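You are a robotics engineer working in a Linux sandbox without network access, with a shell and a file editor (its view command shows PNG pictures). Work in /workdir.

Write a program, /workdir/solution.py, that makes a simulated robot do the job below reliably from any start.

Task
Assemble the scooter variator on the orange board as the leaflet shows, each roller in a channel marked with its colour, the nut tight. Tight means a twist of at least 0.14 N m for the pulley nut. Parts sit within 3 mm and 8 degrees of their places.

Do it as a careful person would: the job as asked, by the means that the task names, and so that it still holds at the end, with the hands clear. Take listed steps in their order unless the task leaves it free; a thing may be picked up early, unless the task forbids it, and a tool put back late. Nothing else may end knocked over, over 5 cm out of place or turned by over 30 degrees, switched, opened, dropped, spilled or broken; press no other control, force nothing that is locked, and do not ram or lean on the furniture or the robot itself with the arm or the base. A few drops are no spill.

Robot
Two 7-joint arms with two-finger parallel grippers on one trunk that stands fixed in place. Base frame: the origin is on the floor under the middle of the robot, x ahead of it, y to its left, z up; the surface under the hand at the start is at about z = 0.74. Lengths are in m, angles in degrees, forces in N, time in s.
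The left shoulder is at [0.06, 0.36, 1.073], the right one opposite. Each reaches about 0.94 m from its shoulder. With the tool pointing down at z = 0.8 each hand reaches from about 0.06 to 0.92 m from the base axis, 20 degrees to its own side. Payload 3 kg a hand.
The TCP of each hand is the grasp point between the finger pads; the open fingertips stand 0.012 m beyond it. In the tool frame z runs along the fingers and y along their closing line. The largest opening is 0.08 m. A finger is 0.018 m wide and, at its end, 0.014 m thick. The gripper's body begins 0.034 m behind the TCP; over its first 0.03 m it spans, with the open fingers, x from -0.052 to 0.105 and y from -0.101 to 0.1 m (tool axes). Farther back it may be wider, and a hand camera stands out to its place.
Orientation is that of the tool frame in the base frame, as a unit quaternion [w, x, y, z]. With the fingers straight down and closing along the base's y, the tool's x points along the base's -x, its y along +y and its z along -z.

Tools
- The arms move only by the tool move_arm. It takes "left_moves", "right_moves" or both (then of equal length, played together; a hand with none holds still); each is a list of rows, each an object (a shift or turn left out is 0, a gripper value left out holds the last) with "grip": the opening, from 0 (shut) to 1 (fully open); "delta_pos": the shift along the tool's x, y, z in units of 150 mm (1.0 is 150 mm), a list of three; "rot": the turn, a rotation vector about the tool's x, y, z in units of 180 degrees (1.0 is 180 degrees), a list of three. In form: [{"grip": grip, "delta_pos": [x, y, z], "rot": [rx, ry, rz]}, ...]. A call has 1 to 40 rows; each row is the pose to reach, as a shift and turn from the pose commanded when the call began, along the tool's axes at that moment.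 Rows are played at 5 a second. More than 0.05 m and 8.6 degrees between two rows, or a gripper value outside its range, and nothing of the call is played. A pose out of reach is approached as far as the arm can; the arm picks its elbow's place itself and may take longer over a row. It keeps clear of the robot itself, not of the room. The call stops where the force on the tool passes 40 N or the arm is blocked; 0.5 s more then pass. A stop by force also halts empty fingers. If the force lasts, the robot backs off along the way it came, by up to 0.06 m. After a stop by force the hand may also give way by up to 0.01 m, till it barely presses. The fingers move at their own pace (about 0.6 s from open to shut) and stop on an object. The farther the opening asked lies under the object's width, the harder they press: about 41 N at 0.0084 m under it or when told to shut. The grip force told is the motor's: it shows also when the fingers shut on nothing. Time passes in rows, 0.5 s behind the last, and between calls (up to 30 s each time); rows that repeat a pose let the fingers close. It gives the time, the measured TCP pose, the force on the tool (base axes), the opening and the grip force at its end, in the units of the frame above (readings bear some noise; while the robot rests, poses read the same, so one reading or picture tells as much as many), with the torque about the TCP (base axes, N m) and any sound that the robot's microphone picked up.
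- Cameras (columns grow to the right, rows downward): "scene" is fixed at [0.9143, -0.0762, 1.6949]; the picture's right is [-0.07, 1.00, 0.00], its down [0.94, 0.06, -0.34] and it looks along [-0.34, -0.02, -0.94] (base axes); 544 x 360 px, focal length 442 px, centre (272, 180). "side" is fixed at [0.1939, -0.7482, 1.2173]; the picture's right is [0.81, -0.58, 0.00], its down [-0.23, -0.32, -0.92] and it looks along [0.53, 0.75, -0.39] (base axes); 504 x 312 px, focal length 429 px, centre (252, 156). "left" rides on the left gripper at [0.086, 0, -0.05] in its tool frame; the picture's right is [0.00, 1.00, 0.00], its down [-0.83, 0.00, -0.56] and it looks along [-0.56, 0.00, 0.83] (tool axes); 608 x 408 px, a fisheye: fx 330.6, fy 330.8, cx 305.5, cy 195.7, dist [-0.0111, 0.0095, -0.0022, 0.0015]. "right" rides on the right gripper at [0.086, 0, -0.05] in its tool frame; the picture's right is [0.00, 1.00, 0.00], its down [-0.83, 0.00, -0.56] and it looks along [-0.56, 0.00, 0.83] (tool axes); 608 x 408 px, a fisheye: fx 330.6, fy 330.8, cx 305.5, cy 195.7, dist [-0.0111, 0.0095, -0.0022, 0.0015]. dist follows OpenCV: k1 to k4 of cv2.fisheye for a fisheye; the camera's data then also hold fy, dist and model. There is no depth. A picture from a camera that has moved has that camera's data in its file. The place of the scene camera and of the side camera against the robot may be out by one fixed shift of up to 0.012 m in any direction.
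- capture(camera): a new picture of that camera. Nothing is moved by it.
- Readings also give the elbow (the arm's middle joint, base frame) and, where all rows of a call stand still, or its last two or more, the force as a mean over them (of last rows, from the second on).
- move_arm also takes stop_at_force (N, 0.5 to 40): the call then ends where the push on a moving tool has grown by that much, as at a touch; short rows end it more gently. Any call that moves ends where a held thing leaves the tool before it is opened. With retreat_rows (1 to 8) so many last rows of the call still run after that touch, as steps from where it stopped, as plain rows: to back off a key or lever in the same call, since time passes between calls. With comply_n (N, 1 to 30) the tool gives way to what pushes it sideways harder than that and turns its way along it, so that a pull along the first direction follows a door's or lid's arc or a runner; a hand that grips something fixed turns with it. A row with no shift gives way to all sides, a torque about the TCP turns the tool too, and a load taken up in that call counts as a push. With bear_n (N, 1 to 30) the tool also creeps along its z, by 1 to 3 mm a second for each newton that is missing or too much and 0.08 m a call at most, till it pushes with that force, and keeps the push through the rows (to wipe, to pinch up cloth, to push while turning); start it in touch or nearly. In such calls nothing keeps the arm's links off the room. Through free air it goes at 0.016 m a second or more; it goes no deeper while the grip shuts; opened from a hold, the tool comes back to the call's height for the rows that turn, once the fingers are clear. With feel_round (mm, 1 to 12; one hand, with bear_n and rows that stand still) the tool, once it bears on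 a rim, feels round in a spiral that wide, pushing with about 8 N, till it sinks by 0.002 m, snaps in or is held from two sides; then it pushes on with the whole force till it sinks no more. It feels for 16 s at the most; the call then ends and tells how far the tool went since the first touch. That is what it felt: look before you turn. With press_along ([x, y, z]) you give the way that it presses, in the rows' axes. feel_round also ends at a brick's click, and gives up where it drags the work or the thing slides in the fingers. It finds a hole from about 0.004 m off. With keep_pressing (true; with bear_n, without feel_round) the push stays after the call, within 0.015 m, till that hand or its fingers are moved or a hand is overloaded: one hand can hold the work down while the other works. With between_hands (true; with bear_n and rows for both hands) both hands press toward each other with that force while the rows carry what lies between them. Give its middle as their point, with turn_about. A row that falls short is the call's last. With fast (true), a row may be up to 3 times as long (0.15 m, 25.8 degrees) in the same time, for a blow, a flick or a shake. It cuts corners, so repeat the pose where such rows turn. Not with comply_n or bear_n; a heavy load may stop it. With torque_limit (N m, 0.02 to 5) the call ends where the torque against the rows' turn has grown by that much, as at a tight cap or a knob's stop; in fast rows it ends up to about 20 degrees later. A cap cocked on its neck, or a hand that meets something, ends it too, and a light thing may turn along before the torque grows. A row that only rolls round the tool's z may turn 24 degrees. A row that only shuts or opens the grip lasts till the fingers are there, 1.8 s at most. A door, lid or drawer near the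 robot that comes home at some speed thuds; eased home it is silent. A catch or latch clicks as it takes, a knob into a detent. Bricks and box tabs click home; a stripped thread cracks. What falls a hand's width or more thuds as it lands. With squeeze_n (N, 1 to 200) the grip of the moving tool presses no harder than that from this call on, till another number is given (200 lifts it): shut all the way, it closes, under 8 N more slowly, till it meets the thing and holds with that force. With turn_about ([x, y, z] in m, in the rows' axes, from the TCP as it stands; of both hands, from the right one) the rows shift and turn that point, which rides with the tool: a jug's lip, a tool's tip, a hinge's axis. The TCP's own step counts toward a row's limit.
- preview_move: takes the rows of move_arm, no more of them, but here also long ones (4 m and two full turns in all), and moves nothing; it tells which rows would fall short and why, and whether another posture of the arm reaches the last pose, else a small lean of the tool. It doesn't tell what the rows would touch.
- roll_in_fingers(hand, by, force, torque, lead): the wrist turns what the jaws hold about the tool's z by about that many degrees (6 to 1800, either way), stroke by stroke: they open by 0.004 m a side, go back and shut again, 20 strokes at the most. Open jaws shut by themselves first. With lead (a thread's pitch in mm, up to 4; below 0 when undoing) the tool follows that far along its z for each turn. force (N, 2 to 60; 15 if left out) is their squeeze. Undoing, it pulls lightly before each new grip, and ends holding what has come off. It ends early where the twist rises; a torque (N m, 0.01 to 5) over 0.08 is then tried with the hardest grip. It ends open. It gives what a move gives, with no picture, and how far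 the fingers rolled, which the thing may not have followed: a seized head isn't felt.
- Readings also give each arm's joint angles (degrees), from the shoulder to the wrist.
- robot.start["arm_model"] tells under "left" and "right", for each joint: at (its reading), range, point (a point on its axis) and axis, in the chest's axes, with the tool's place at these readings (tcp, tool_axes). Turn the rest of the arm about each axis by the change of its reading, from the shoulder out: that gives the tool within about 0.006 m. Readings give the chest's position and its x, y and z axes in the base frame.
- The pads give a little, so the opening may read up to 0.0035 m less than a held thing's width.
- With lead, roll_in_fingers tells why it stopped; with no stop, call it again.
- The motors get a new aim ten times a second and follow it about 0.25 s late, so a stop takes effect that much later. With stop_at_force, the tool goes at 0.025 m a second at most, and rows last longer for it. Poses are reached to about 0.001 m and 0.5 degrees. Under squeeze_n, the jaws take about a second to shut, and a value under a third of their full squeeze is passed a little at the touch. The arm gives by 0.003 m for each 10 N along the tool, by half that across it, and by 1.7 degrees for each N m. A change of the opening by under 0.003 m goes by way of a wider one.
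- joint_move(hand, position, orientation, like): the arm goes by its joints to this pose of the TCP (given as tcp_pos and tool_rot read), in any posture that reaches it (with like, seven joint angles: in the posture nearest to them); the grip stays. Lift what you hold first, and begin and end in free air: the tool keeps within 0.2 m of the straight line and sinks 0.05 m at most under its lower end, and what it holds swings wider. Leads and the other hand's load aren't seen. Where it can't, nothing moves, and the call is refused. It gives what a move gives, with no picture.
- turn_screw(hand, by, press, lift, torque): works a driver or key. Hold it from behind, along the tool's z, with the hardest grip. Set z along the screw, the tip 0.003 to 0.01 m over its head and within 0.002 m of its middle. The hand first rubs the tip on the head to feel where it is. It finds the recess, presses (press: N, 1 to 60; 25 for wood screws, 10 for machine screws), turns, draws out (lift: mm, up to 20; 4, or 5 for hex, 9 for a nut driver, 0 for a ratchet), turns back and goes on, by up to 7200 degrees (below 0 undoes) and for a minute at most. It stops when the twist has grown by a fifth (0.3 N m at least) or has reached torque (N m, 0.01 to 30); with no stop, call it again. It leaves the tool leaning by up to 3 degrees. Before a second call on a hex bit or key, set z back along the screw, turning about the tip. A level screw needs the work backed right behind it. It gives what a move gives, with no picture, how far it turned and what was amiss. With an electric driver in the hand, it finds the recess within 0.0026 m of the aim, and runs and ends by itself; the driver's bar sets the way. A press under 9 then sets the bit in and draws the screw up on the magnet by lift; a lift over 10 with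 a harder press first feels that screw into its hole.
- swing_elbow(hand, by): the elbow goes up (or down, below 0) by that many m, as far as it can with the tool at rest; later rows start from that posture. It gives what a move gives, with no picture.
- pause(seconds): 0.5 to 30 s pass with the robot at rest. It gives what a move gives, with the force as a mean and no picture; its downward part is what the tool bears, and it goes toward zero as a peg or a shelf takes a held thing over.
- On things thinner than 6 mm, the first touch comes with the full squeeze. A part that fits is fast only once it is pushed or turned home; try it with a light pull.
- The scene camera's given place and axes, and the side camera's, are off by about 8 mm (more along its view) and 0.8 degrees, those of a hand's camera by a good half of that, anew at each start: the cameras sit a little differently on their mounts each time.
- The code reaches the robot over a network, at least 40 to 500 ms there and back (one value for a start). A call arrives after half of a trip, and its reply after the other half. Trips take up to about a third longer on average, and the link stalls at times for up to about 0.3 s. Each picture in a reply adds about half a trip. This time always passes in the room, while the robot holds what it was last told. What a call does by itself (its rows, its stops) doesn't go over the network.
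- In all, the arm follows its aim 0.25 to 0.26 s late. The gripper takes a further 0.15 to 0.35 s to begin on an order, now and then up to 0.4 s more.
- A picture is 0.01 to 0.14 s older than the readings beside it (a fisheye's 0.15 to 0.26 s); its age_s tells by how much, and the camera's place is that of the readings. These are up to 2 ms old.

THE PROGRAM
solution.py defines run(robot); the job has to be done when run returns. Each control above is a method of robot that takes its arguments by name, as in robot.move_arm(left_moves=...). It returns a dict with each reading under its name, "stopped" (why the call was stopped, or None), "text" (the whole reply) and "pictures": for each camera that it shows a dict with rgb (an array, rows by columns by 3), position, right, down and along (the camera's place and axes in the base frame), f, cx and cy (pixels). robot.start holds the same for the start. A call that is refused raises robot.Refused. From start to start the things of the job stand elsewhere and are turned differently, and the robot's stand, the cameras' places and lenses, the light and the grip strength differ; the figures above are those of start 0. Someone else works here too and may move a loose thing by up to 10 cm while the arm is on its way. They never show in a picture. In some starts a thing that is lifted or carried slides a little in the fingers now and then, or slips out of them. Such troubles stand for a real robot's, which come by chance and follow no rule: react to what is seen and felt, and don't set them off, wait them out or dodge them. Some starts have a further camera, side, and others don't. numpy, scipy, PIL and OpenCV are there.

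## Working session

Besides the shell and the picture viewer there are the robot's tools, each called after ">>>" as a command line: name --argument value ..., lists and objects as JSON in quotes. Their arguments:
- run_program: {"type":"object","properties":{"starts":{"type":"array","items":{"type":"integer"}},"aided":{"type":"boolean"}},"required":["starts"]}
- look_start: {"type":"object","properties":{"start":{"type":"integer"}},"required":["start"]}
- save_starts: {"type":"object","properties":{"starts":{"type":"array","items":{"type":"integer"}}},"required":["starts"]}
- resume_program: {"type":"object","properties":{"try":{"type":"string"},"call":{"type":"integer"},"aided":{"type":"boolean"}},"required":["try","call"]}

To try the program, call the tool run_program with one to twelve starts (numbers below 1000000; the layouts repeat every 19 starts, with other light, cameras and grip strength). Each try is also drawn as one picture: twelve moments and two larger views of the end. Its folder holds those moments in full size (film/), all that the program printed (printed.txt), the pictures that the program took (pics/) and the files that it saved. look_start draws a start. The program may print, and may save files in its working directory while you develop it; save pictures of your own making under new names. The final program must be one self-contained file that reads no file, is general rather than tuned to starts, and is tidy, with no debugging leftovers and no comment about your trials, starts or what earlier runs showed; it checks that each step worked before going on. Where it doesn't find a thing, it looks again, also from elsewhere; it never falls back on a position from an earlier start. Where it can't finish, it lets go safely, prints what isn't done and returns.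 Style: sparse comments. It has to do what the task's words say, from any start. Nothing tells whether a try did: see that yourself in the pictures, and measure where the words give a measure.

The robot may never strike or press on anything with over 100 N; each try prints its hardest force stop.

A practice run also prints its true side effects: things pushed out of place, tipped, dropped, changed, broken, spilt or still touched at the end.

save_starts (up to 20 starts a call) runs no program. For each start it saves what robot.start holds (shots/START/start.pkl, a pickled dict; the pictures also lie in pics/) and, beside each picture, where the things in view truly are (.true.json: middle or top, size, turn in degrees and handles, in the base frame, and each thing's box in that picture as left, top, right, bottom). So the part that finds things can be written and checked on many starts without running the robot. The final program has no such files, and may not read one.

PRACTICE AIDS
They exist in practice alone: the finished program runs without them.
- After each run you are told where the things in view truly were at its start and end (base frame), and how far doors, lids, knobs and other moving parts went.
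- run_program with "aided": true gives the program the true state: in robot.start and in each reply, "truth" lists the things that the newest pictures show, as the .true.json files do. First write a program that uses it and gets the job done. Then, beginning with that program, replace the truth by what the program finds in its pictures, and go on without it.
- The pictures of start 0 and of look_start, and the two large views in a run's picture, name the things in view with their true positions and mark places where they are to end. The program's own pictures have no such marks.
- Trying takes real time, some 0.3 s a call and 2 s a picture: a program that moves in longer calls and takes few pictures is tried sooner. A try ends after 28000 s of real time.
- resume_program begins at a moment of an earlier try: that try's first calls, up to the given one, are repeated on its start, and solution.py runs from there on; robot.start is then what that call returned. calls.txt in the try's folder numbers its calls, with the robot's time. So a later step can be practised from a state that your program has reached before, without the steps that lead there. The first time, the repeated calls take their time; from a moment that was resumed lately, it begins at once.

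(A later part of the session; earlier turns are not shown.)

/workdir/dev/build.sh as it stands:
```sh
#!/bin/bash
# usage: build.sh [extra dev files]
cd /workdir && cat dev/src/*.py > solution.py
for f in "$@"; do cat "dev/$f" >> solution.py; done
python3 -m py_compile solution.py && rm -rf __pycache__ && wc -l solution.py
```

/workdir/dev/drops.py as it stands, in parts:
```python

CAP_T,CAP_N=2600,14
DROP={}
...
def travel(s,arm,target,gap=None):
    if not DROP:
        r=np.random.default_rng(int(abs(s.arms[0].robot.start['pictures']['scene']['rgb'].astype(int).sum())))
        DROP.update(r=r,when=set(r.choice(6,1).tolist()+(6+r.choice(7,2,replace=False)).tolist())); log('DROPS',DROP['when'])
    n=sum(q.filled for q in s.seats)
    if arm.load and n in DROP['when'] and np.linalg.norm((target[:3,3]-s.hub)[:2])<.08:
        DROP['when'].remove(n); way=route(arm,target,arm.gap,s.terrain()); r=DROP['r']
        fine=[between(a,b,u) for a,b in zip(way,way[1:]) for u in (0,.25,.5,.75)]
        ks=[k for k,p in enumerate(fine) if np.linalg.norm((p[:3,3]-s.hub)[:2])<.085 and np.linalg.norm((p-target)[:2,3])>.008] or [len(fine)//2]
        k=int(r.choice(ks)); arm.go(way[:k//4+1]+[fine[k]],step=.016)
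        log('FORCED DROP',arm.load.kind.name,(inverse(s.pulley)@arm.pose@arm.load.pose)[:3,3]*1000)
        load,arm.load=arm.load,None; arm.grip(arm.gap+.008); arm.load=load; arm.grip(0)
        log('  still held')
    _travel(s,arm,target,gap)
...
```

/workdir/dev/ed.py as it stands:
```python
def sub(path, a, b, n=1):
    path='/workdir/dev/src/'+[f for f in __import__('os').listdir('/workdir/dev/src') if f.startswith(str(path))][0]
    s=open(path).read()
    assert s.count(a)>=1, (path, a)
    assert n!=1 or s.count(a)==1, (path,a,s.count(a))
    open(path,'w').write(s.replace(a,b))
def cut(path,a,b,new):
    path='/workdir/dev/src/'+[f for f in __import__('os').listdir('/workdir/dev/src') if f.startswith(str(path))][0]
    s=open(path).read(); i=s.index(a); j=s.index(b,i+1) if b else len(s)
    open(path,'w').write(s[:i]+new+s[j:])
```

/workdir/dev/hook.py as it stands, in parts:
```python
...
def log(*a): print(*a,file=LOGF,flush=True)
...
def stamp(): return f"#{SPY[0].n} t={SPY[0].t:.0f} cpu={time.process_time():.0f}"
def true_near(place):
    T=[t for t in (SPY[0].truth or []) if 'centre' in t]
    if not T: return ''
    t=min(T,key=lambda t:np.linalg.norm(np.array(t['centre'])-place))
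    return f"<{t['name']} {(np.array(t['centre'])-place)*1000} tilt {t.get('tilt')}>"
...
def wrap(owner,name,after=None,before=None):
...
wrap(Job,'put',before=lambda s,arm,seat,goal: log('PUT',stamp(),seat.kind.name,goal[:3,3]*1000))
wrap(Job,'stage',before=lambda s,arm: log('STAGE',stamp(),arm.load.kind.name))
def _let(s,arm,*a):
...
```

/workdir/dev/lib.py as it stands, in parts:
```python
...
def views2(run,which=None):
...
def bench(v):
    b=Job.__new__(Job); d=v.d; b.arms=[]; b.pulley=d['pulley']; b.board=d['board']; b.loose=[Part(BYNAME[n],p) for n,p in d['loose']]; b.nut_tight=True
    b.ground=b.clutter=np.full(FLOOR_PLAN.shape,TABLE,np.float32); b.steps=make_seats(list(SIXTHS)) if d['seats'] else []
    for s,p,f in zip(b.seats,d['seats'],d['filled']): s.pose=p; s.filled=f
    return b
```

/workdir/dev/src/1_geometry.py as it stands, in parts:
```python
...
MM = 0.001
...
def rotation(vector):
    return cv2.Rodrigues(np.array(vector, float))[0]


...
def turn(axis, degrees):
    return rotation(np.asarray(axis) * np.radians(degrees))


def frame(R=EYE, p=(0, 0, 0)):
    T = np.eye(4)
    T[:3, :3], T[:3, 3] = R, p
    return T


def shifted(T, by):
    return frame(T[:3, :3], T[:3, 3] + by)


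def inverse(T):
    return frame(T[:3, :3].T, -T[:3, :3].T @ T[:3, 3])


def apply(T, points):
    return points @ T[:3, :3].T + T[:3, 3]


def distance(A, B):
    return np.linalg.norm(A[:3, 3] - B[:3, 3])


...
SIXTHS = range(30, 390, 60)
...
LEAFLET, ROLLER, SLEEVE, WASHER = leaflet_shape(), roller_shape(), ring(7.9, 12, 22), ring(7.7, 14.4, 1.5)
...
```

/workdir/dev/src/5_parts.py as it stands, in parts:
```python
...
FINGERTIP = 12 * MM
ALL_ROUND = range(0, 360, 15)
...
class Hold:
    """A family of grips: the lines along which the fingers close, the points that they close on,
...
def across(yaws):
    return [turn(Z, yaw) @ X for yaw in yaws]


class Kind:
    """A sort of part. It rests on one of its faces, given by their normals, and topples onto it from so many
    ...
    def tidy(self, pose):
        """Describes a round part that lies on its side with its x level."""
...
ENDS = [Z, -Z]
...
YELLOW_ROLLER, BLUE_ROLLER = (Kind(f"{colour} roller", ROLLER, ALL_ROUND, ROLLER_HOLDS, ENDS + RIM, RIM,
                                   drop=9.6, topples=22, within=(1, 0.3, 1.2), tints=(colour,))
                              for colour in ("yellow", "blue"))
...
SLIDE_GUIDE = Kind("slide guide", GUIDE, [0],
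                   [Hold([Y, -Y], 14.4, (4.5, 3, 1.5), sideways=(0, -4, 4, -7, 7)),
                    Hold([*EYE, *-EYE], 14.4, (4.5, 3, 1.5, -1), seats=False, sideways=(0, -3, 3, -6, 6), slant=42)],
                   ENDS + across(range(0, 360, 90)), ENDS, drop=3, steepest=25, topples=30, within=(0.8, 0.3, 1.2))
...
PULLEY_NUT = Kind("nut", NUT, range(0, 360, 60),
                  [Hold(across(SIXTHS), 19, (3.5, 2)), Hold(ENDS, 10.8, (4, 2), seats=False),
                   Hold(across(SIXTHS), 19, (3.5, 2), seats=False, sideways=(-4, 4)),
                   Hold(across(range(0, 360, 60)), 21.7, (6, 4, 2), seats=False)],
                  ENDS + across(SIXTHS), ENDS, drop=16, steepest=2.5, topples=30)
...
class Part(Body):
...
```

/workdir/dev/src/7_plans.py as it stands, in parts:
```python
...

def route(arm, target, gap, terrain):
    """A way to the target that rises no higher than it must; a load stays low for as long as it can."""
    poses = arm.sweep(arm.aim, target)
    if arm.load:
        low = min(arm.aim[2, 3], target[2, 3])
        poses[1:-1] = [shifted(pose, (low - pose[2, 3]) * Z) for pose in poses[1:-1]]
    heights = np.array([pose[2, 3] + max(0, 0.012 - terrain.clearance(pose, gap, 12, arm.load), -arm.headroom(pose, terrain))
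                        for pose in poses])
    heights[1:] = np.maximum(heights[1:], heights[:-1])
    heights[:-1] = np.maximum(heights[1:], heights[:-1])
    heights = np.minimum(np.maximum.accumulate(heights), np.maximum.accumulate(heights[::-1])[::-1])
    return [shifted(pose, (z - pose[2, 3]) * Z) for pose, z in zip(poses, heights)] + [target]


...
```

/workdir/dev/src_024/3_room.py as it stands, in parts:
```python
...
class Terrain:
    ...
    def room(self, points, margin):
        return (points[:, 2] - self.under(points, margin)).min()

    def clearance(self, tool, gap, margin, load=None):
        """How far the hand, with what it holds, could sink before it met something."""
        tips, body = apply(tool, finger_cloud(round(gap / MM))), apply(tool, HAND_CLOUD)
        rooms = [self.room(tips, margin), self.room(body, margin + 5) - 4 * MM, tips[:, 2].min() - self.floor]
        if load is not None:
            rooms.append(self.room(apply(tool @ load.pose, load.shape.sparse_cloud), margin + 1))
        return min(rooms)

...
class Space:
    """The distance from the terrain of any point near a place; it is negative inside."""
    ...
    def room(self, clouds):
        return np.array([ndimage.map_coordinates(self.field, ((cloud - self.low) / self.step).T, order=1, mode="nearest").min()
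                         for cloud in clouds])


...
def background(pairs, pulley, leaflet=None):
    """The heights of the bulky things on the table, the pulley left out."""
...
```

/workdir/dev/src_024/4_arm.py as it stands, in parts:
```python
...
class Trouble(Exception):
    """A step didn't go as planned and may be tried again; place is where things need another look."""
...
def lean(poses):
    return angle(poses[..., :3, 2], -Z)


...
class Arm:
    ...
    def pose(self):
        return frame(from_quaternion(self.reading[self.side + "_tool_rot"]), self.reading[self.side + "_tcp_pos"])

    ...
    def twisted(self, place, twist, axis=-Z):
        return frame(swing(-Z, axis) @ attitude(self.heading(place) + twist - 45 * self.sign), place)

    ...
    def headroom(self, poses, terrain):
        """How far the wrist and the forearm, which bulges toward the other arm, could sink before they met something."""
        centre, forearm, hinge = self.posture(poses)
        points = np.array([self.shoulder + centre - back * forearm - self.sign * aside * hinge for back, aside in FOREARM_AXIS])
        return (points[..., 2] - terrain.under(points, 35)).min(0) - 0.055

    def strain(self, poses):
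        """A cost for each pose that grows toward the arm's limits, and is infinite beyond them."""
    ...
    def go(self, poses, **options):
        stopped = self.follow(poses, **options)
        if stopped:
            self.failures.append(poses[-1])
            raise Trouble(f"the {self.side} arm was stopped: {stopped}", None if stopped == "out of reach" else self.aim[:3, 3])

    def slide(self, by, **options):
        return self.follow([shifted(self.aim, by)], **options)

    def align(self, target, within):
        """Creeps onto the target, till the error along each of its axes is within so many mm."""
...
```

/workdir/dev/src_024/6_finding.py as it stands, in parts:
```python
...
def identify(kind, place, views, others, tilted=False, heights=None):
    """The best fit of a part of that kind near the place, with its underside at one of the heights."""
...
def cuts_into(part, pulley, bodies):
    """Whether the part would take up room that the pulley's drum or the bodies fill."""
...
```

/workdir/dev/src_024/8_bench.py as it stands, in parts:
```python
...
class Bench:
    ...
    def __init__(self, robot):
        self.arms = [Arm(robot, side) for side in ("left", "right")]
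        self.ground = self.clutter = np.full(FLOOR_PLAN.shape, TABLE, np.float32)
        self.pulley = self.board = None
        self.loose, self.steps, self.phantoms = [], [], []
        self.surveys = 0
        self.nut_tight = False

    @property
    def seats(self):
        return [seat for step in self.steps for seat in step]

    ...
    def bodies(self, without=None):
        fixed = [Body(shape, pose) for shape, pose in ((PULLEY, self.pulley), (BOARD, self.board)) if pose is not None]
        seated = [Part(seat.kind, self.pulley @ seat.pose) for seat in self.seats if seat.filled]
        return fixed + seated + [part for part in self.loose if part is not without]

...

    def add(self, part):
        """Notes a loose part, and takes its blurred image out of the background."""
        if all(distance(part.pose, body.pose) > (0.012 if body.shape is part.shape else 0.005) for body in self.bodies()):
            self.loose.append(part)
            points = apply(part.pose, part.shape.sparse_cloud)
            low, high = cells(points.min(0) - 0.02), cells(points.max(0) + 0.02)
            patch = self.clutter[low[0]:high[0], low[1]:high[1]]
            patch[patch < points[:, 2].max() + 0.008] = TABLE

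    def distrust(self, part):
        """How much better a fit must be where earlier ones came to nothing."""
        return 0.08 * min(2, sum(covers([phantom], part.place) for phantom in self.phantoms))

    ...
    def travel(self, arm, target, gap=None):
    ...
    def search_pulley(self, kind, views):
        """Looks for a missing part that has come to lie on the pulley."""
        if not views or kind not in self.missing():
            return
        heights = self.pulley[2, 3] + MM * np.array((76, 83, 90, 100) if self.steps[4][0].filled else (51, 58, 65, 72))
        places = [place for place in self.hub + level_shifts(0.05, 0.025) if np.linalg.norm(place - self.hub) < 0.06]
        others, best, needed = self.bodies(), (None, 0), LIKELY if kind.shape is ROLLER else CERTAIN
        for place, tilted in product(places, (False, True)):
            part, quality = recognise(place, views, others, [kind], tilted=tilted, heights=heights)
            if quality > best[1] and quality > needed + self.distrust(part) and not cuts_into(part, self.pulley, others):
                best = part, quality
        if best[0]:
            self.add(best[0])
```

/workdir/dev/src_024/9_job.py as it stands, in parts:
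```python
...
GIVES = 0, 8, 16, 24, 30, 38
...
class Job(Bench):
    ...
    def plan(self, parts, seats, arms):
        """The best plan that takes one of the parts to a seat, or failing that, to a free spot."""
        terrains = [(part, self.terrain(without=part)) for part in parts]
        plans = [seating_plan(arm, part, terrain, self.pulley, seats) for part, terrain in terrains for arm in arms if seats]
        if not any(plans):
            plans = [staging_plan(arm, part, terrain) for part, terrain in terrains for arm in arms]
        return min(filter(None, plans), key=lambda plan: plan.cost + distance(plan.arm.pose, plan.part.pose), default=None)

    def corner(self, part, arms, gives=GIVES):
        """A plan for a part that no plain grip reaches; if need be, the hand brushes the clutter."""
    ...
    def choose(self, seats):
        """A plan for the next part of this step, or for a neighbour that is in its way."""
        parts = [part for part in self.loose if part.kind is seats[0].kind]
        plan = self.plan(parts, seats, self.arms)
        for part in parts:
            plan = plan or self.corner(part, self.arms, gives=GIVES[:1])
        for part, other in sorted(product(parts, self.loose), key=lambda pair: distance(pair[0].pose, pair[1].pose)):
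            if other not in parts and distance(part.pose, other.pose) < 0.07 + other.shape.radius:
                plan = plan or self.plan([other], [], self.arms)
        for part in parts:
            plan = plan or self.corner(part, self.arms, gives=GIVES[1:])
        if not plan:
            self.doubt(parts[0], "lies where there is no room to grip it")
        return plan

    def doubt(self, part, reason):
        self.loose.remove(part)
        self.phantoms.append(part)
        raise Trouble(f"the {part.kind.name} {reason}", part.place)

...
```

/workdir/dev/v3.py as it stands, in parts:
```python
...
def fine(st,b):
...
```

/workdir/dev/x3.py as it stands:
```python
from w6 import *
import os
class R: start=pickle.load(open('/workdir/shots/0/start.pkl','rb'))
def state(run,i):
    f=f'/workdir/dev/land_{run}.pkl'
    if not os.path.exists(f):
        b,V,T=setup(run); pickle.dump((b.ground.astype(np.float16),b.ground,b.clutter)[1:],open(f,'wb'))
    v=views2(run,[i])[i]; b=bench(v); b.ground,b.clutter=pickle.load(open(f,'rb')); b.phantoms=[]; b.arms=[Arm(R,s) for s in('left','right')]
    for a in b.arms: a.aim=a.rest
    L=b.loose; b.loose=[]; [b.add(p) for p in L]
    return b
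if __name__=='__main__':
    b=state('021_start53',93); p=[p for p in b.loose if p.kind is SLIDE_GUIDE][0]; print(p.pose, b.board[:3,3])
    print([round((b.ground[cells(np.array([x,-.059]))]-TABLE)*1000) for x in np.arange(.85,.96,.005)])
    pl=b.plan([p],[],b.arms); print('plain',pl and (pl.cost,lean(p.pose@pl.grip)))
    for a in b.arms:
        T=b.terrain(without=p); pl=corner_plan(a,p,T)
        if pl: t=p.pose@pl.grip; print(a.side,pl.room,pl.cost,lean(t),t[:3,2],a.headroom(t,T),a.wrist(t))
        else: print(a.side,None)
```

View /workdir/pics/a.png

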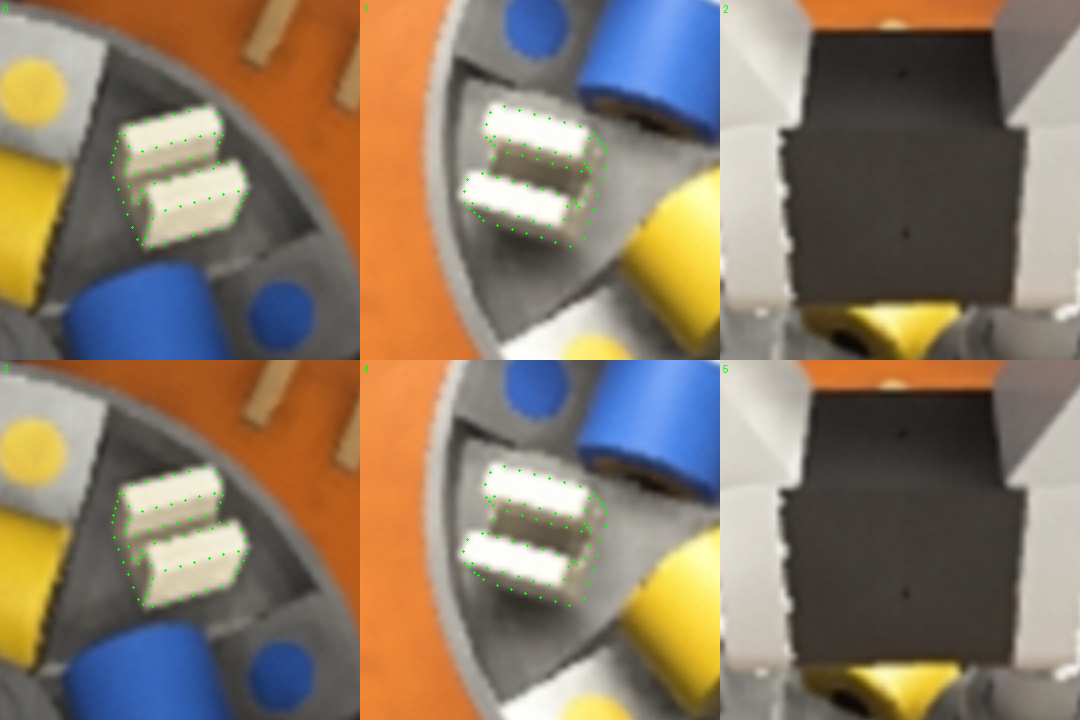

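```bash
cd /workdir/dev; python3 - <<'E'
from ed import *
sub(8,'''    def add(self, part):
        """Notes a loose part, and takes its blurred image out of the background."""
        if all(distance(part.pose, body.pose) > (0.012 if body.shape is part.shape else 0.005) for body in self.bodies()):
''','''    def is_new(self, part):
        return all(distance(part.pose, body.pose) > (0.012 if body.shape is part.shape else 0.005) for body in self.bodies())

    def add(self, part):
        """Notes a loose part, and takes its blurred image out of the background."""
        if self.is_new(part):
''')
sub(8,'''            if quality > best[1] and quality > needed + self.distrust(part) and not cuts_into(part, self.pulley, others):
''','''            if (quality > max(best[1], needed) and quality > needed + self.distrust(part) and self.is_new(part)
                    and not cuts_into(part, self.pulley, others)):
''')
sub(8,"quality > max(best[1], needed) and","quality > best[1] and")
sub(5,"[Hold(across(SIXTHS), 19, (3.5, 2)), Hold(ENDS, 10.8, (4, 2), seats=False),\n                   Hold(across(SIXTHS), 19, (3.5, 2), seats=False, sideways=(-4, 4)),","[Hold(across(SIXTHS), 19, (3.5, 2)), Hold(ENDS, 10.8, (4, 2), seats=False),\n                   Hold(across(SIXTHS), 19, (3.5, 2), seats=False, sideways=(-4, 4), slant=20),")
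sub(7,'''def route(arm''','''def nudge_plan(arm, part, terrain, length, dice):
    """A tool pose with the shut fingertips on top of the part, and a level shift to drag it by: toward
    open ground, or for a roller that sits cocked, the way that lays it down."""
    cloud = apply(part.pose, part.shape.cloud)
    top = cloud[cloud[:, 2] > cloud[:, 2].max() - MM].mean(0)
    tools = np.array([arm.twisted(top, twist) @ frame(turn(Y, tilt)) @ frame(EYE, (7 * MM * np.sign(tilt), 0, -FINGERTIP))
                      for twist, tilt in product(range(-135, 136, 10), range(-25, 46, 5))])
    costs = np.where(arm.headroom(tools, terrain) < 0, np.inf, arm.strain(tools))
    ways, axis = np.array(across(ALL_ROUND)), part.pose[:3, 2]
    space = Space(terrain, part.place)
    merits = space.room((top + 0.03 * (way + Z))[None] for way in ways) / 0.03 + dice.normal(0, 0.15, len(ways))
    merits += 8 * (ways @ axis) * axis[2] * (part.shape is ROLLER)
    for way in ways[np.argsort(-merits)[:8]]:
        for tool in tools[np.argsort(costs)[:np.isfinite(costs).sum()]]:
            if all(terrain.clearance(shifted(tool, way * length * share), 0, 1) > MM for share in (0, 0.5, 1)):
                return tool, way * length
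    return None


def route(arm''')
sub(9,'''        """A plan for the next part of this step, or for a neighbour that is in its way."""
        parts = [part for part in self.loose if part.kind is seats[0].kind]
''','''        """A plan for the next part of this step, or for a neighbour that is in its way."""
        parts = [part for part in self.loose if part.kind is seats[0].kind]
        parts = [part for part in parts if np.linalg.norm(part.place - self.hub) < 0.07] or parts
''')
sub(9,'''        if not plan:
            self.doubt(parts[0], "lies where there is no room to grip it")
        return plan
''','''        return plan or self.nudge(parts[0])

    def nudge(self, part):
        """Drags a part that can't be gripped with a fingertip, so that it comes to lie otherwise."""
        terrain, length = self.terrain(without=part, give=GIVES[2]), self.dice.uniform(0.015, 0.025)
        for arm in sorted(self.arms, key=lambda arm: np.linalg.norm(part.place - arm.shoulder)):
            tool, shift = nudge_plan(arm, part, terrain, length, self.dice) or (None, None)
            if tool is not None:
                self.travel(arm, shifted(tool, 0.045 * Z), 0)
                arm.go([shifted(tool, 6 * MM * Z)], stop_at_force=8)
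                arm.align(shifted(tool, 6 * MM * Z), within=1.5)
                if arm.slide(-0.01 * Z, step=2 * MM, stop_at_force=2.5):
                    arm.slide(shift, step=1.5 * MM, bear_n=3, press_along=(-arm.aim[2, :3]).tolist())
                    self.loose.remove(part)
                    raise Trouble(f"the {part.kind.name} had to be nudged", part.place)
                break
        self.doubt(part, "lies where there is no room to grip it")
''')
sub(8,"        self.nut_tight = False\n","        self.nut_tight = False\n        self.dice = np.random.default_rng(0)\n")
E
cat > z4.py <<'E'
from x3 import *
def desc(p,b):
    if not p: return None
    t=p.part.pose@p.grip; return f"{p.arm.side} cost {p.cost:.1f} room {p.room and round(p.room*1000,1)} width {p.width*1000:.0f} open {p.opening*1000:.0f} lean {lean(t):.0f} off {inverse(p.grip)[:3,3]*1000}"
def test(tag,b,p,grip=True):
    b.loose=[p]; t=time.time(); seats=[s for s in b.seats if s.kind is p.kind and not s.filled]
    if grip:
        pl=b.plan([p],seats,b.arms) or b.corner(p,b.arms,GIVES[:1]); print(tag,desc(pl,b),f'{time.time()-t:.0f}s')
    for a in b.arms:
        t=time.time(); r=nudge_plan(a,p,b.terrain(without=p),.02,np.random.default_rng(0))
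        print('    nudge',a.side,r and (f'lean {lean(r[0]):.0f}',r[1]@b.pulley[:3,:3]*1000,apply(inverse(b.pulley),p.place)*1000,p.pose[:3,2]@b.pulley[:3,:3]),f'{time.time()-t:.0f}s',flush=True)
rv=lambda r,p: frame(rotation(np.radians(r)),np.array(p)*MM)
for run,i,k,P in (('024_start78',222,BLUE_ROLLER,rv([26.2,-59.2,-121.2],[612.5,87.7,826.2])),('024_start85',243,BLUE_ROLLER,rv([40.9,.5,1.4],[584.6,30.2,817.4])),('024_start89',236,BLUE_ROLLER,rv([31.1,-22.1,-68.3],[746.9,53.2,816.7])),('024_start87',264,PULLEY_NUT,rv([168.7,62.6,.6],[655.7,124.6,757.1]))):
    b=state(run,i); test(run,b,Part(k,P))
V=views2('024_start79',[137,138,139])[137:140]; b=state('024_start79',137); pl=apply(b.pulley,np.array([-.049,.001,.069]))
f=identify(SLIDE_GUIDE,pl,V,b.bodies(),heights=b.pulley[2,3]+MM*np.array((51,58,65,72))); test('79',b,Part(SLIDE_GUIDE,f.pose))
for s in b.seats: s.filled=False
for n in range(3):
    for s in b.steps[0][:n]: s.filled=True
    for q in b.steps[1]: test(f'wrong channel {n} filled',b,Part(YELLOW_ROLLER,YELLOW_ROLLER.tidy(b.pulley@q.pose)))
E
timeout 575 python3 z4.py
```

```text
024_start78 None 18s
    nudge left ('lean 0', array([ 0.84, 19.98,  0.03]), array([-0.75, 47.52, 73.56]), array([-0.  ,  0.79,  0.62])) 1s
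    nudge right ('lean 0', array([ 0.84, 19.98,  0.03]), array([-0.75, 47.52, 73.56]), array([-0.  ,  0.79,  0.62])) 1s
024_start85 None 18s
    nudge left ('lean 0', array([-19.98,   0.93,   0.  ]), array([  1.6 , -31.63,  66.19]), array([-0.66, -0.02,  0.75])) 1s
    nudge right ('lean 0', array([-19.98,   0.93,   0.  ]), array([  1.6 , -31.63,  66.19]), array([-0.66, -0.02,  0.75])) 1s
024_start89 None 17s
    nudge left ('lean 0', array([-8.57, 18.07, -0.01]), array([29.32, 15.94, 65.66]), array([-0.29,  0.51,  0.81])) 1s
    nudge right ('lean 15', array([-8.57, 18.07, -0.01]), array([29.32, 15.94, 65.66]), array([-0.29,  0.51,  0.81])) 1s
024_start87 None 17s
    nudge left None 2s
    nudge right ('lean 45', array([19.02, -6.19,  0.09]), array([ 72.55, -34.29,   5.4 ]), array([-0., -0., -1.])) 1s
79 right cost -11.6 room 9.2 width 14 open 24 lean 17 off [ 6.   -0.   12.72] 7s
    nudge left ('lean 0', array([-19.04,  -6.12,   0.14]), array([-48.88,   1.  ,  68.57]), array([ 0.88, -0.47,  0.  ])) 1s
    nudge right ('lean 0', array([-19.04,  -6.12,   0.14]), array([-48.88,   1.  ,  68.57]), array([ 0.88, -0.47,  0.  ])) 1s
wrong channel 0 filled right cost -11.3 room 9.0 width 18 open 28 lean 7 off [-7.    0.   13.39] 11s
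    nudge left ('lean 0', array([19.98,  0.98, -0.11]), array([  0. , -31.3,  61.5]), array([-1.,  0., -0.])) 1s
    nudge right ('lean 0', array([19.98,  0.98, -0.11]), array([  0. , -31.3,  61.5]), array([-1.,  0., -0.])) 1s
wrong channel 0 filled right cost -11.6 room 9.0 width 18 open 28 lean 7 off [ 7.    0.   12.44] 13s
    nudge left ('lean 0', array([ 9.14, 17.79, -0.17]), array([27.11, 15.65, 61.5 ]), array([ 0.5 , -0.87,  0.  ])) 1s
    nudge right ('lean 0', array([ 9.14, 17.79, -0.17]), array([27.11, 15.65, 61.5 ]), array([ 0.5 , -0.87,  0.  ])) 1s
wrong channel 0 filled right cost -11.7 room 9.1 width 18 open 28 lean 8 off [-5.85  0.   12.66] 12s
    nudge left ('lean 0', array([-19.04,  -6.12,   0.14]), array([-27.11,  15.65,  61.5 ]), array([ 0.5 ,  0.87, -0.  ])) 1s
    nudge right ('lean 0', array([-19.04,  -6.12,   0.14]), array([-27.11,  15.65,  61.5 ]), array([ 0.5 ,  0.87, -0.  ])) 1s
wrong channel 1 filled right cost -11.3 room 9.0 width 18 open 28 lean 7 off [-7.    0.   13.39] 12s
    nudge left ('lean 0', array([19.98,  0.98, -0.11]), array([  0. , -31.3,  61.5]), array([-1.,  0., -0.])) 1s
    nudge right ('lean 0', array([19.98,  0.98, -0.11]), array([  0. , -31.3,  61.5]), array([-1.,  0., -0.])) 1s
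wrong channel 1 filled None 15s
    nudge left ('lean 0', array([ 9.14, 17.79, -0.17]), array([27.11, 15.65, 61.5 ]), array([ 0.5 , -0.87,  0.  ])) 1s
    nudge right ('lean 0', array([ 9.14, 17.79, -0.17]), array([27.11, 15.65, 61.5 ]), array([ 0.5 , -0.87,  0.  ])) 1s
wrong channel 1 filled None 17s
    nudge left ('lean 0', array([-19.04,  -6.12,   0.14]), array([-27.11,  15.65,  61.5 ]), array([ 0.5 ,  0.87, -0.  ])) 1s
    nudge right ('lean 0', array([-19.04,  -6.12,   0.14]), array([-27.11,  15.65,  61.5 ]), array([ 0.5 ,  0.87, -0.  ])) 1s
wrong channel 2 filled None 13s
    nudge left ('lean 0', array([  0.98, -19.98,   0.13]), array([  0. , -31.3,  61.5]), array([-1.,  0., -0.])) 1s
    nudge right ('lean 35', array([19.04,  6.12, -0.14]), array([  0. , -31.3,  61.5]), array([-1.,  0., -0.])) 1s
wrong channel 2 filled None 16s
    nudge left ('lean 0', array([ 9.14, 17.79, -0.17]), array([27.11, 15.65, 61.5 ]), array([ 0.5 , -0.87,  0.  ])) 1s
    nudge right ('lean 0', array([ 9.14, 17.79, -0.17]), array([27.11, 15.65, 61.5 ]), array([ 0.5 , -0.87,  0.  ])) 1s
wrong channel 2 filled None 13s
    nudge left ('lean 0', array([-19.04,  -6.12,   0.14]), array([-27.11,  15.65,  61.5 ]), array([ 0.5 ,  0.87, -0.  ])) 1s
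    nudge right ('lean 0', array([-19.04,  -6.12,   0.14]), array([-27.11,  15.65,  61.5 ]), array([ 0.5 ,  0.87, -0.  ])) 1s
```

```bash
cd /workdir/dev; python3 - <<'E'
s=open('drops.py').read()
s=s.replace("k=int(r.choice(ks)); arm.go(way[:k//4+1]+[fine[k]],step=.016)","k=int(r.choice(ks)); arm.go(way if r.random()<.4 else way[:k//4+1]+[fine[k]],step=.016)")
s=s.replace("CAP_T,CAP_N=2600,14","CAP_T,CAP_N=2300,10")
open('drops.py','w').write(s)
s=open('hook.py').read()
s=s.replace("wrap(Job,'stage',","wrap(Job,'nudge',before=lambda s,p: log('NUDGE',stamp(),p.kind.name,apply(inverse(s.pulley),p.place)*1000,true_near(p.place)))\nwrap(Job,'stage',")
open('hook.py','w').write(s)
E
sed -i 's/b=Job.__new__(Job); d=v.d;/b=Job.__new__(Job); b.dice=np.random.default_rng(0); d=v.d;/' lib.py
./build.sh hook.py drops.py
```

```text
2257 solution.py
```

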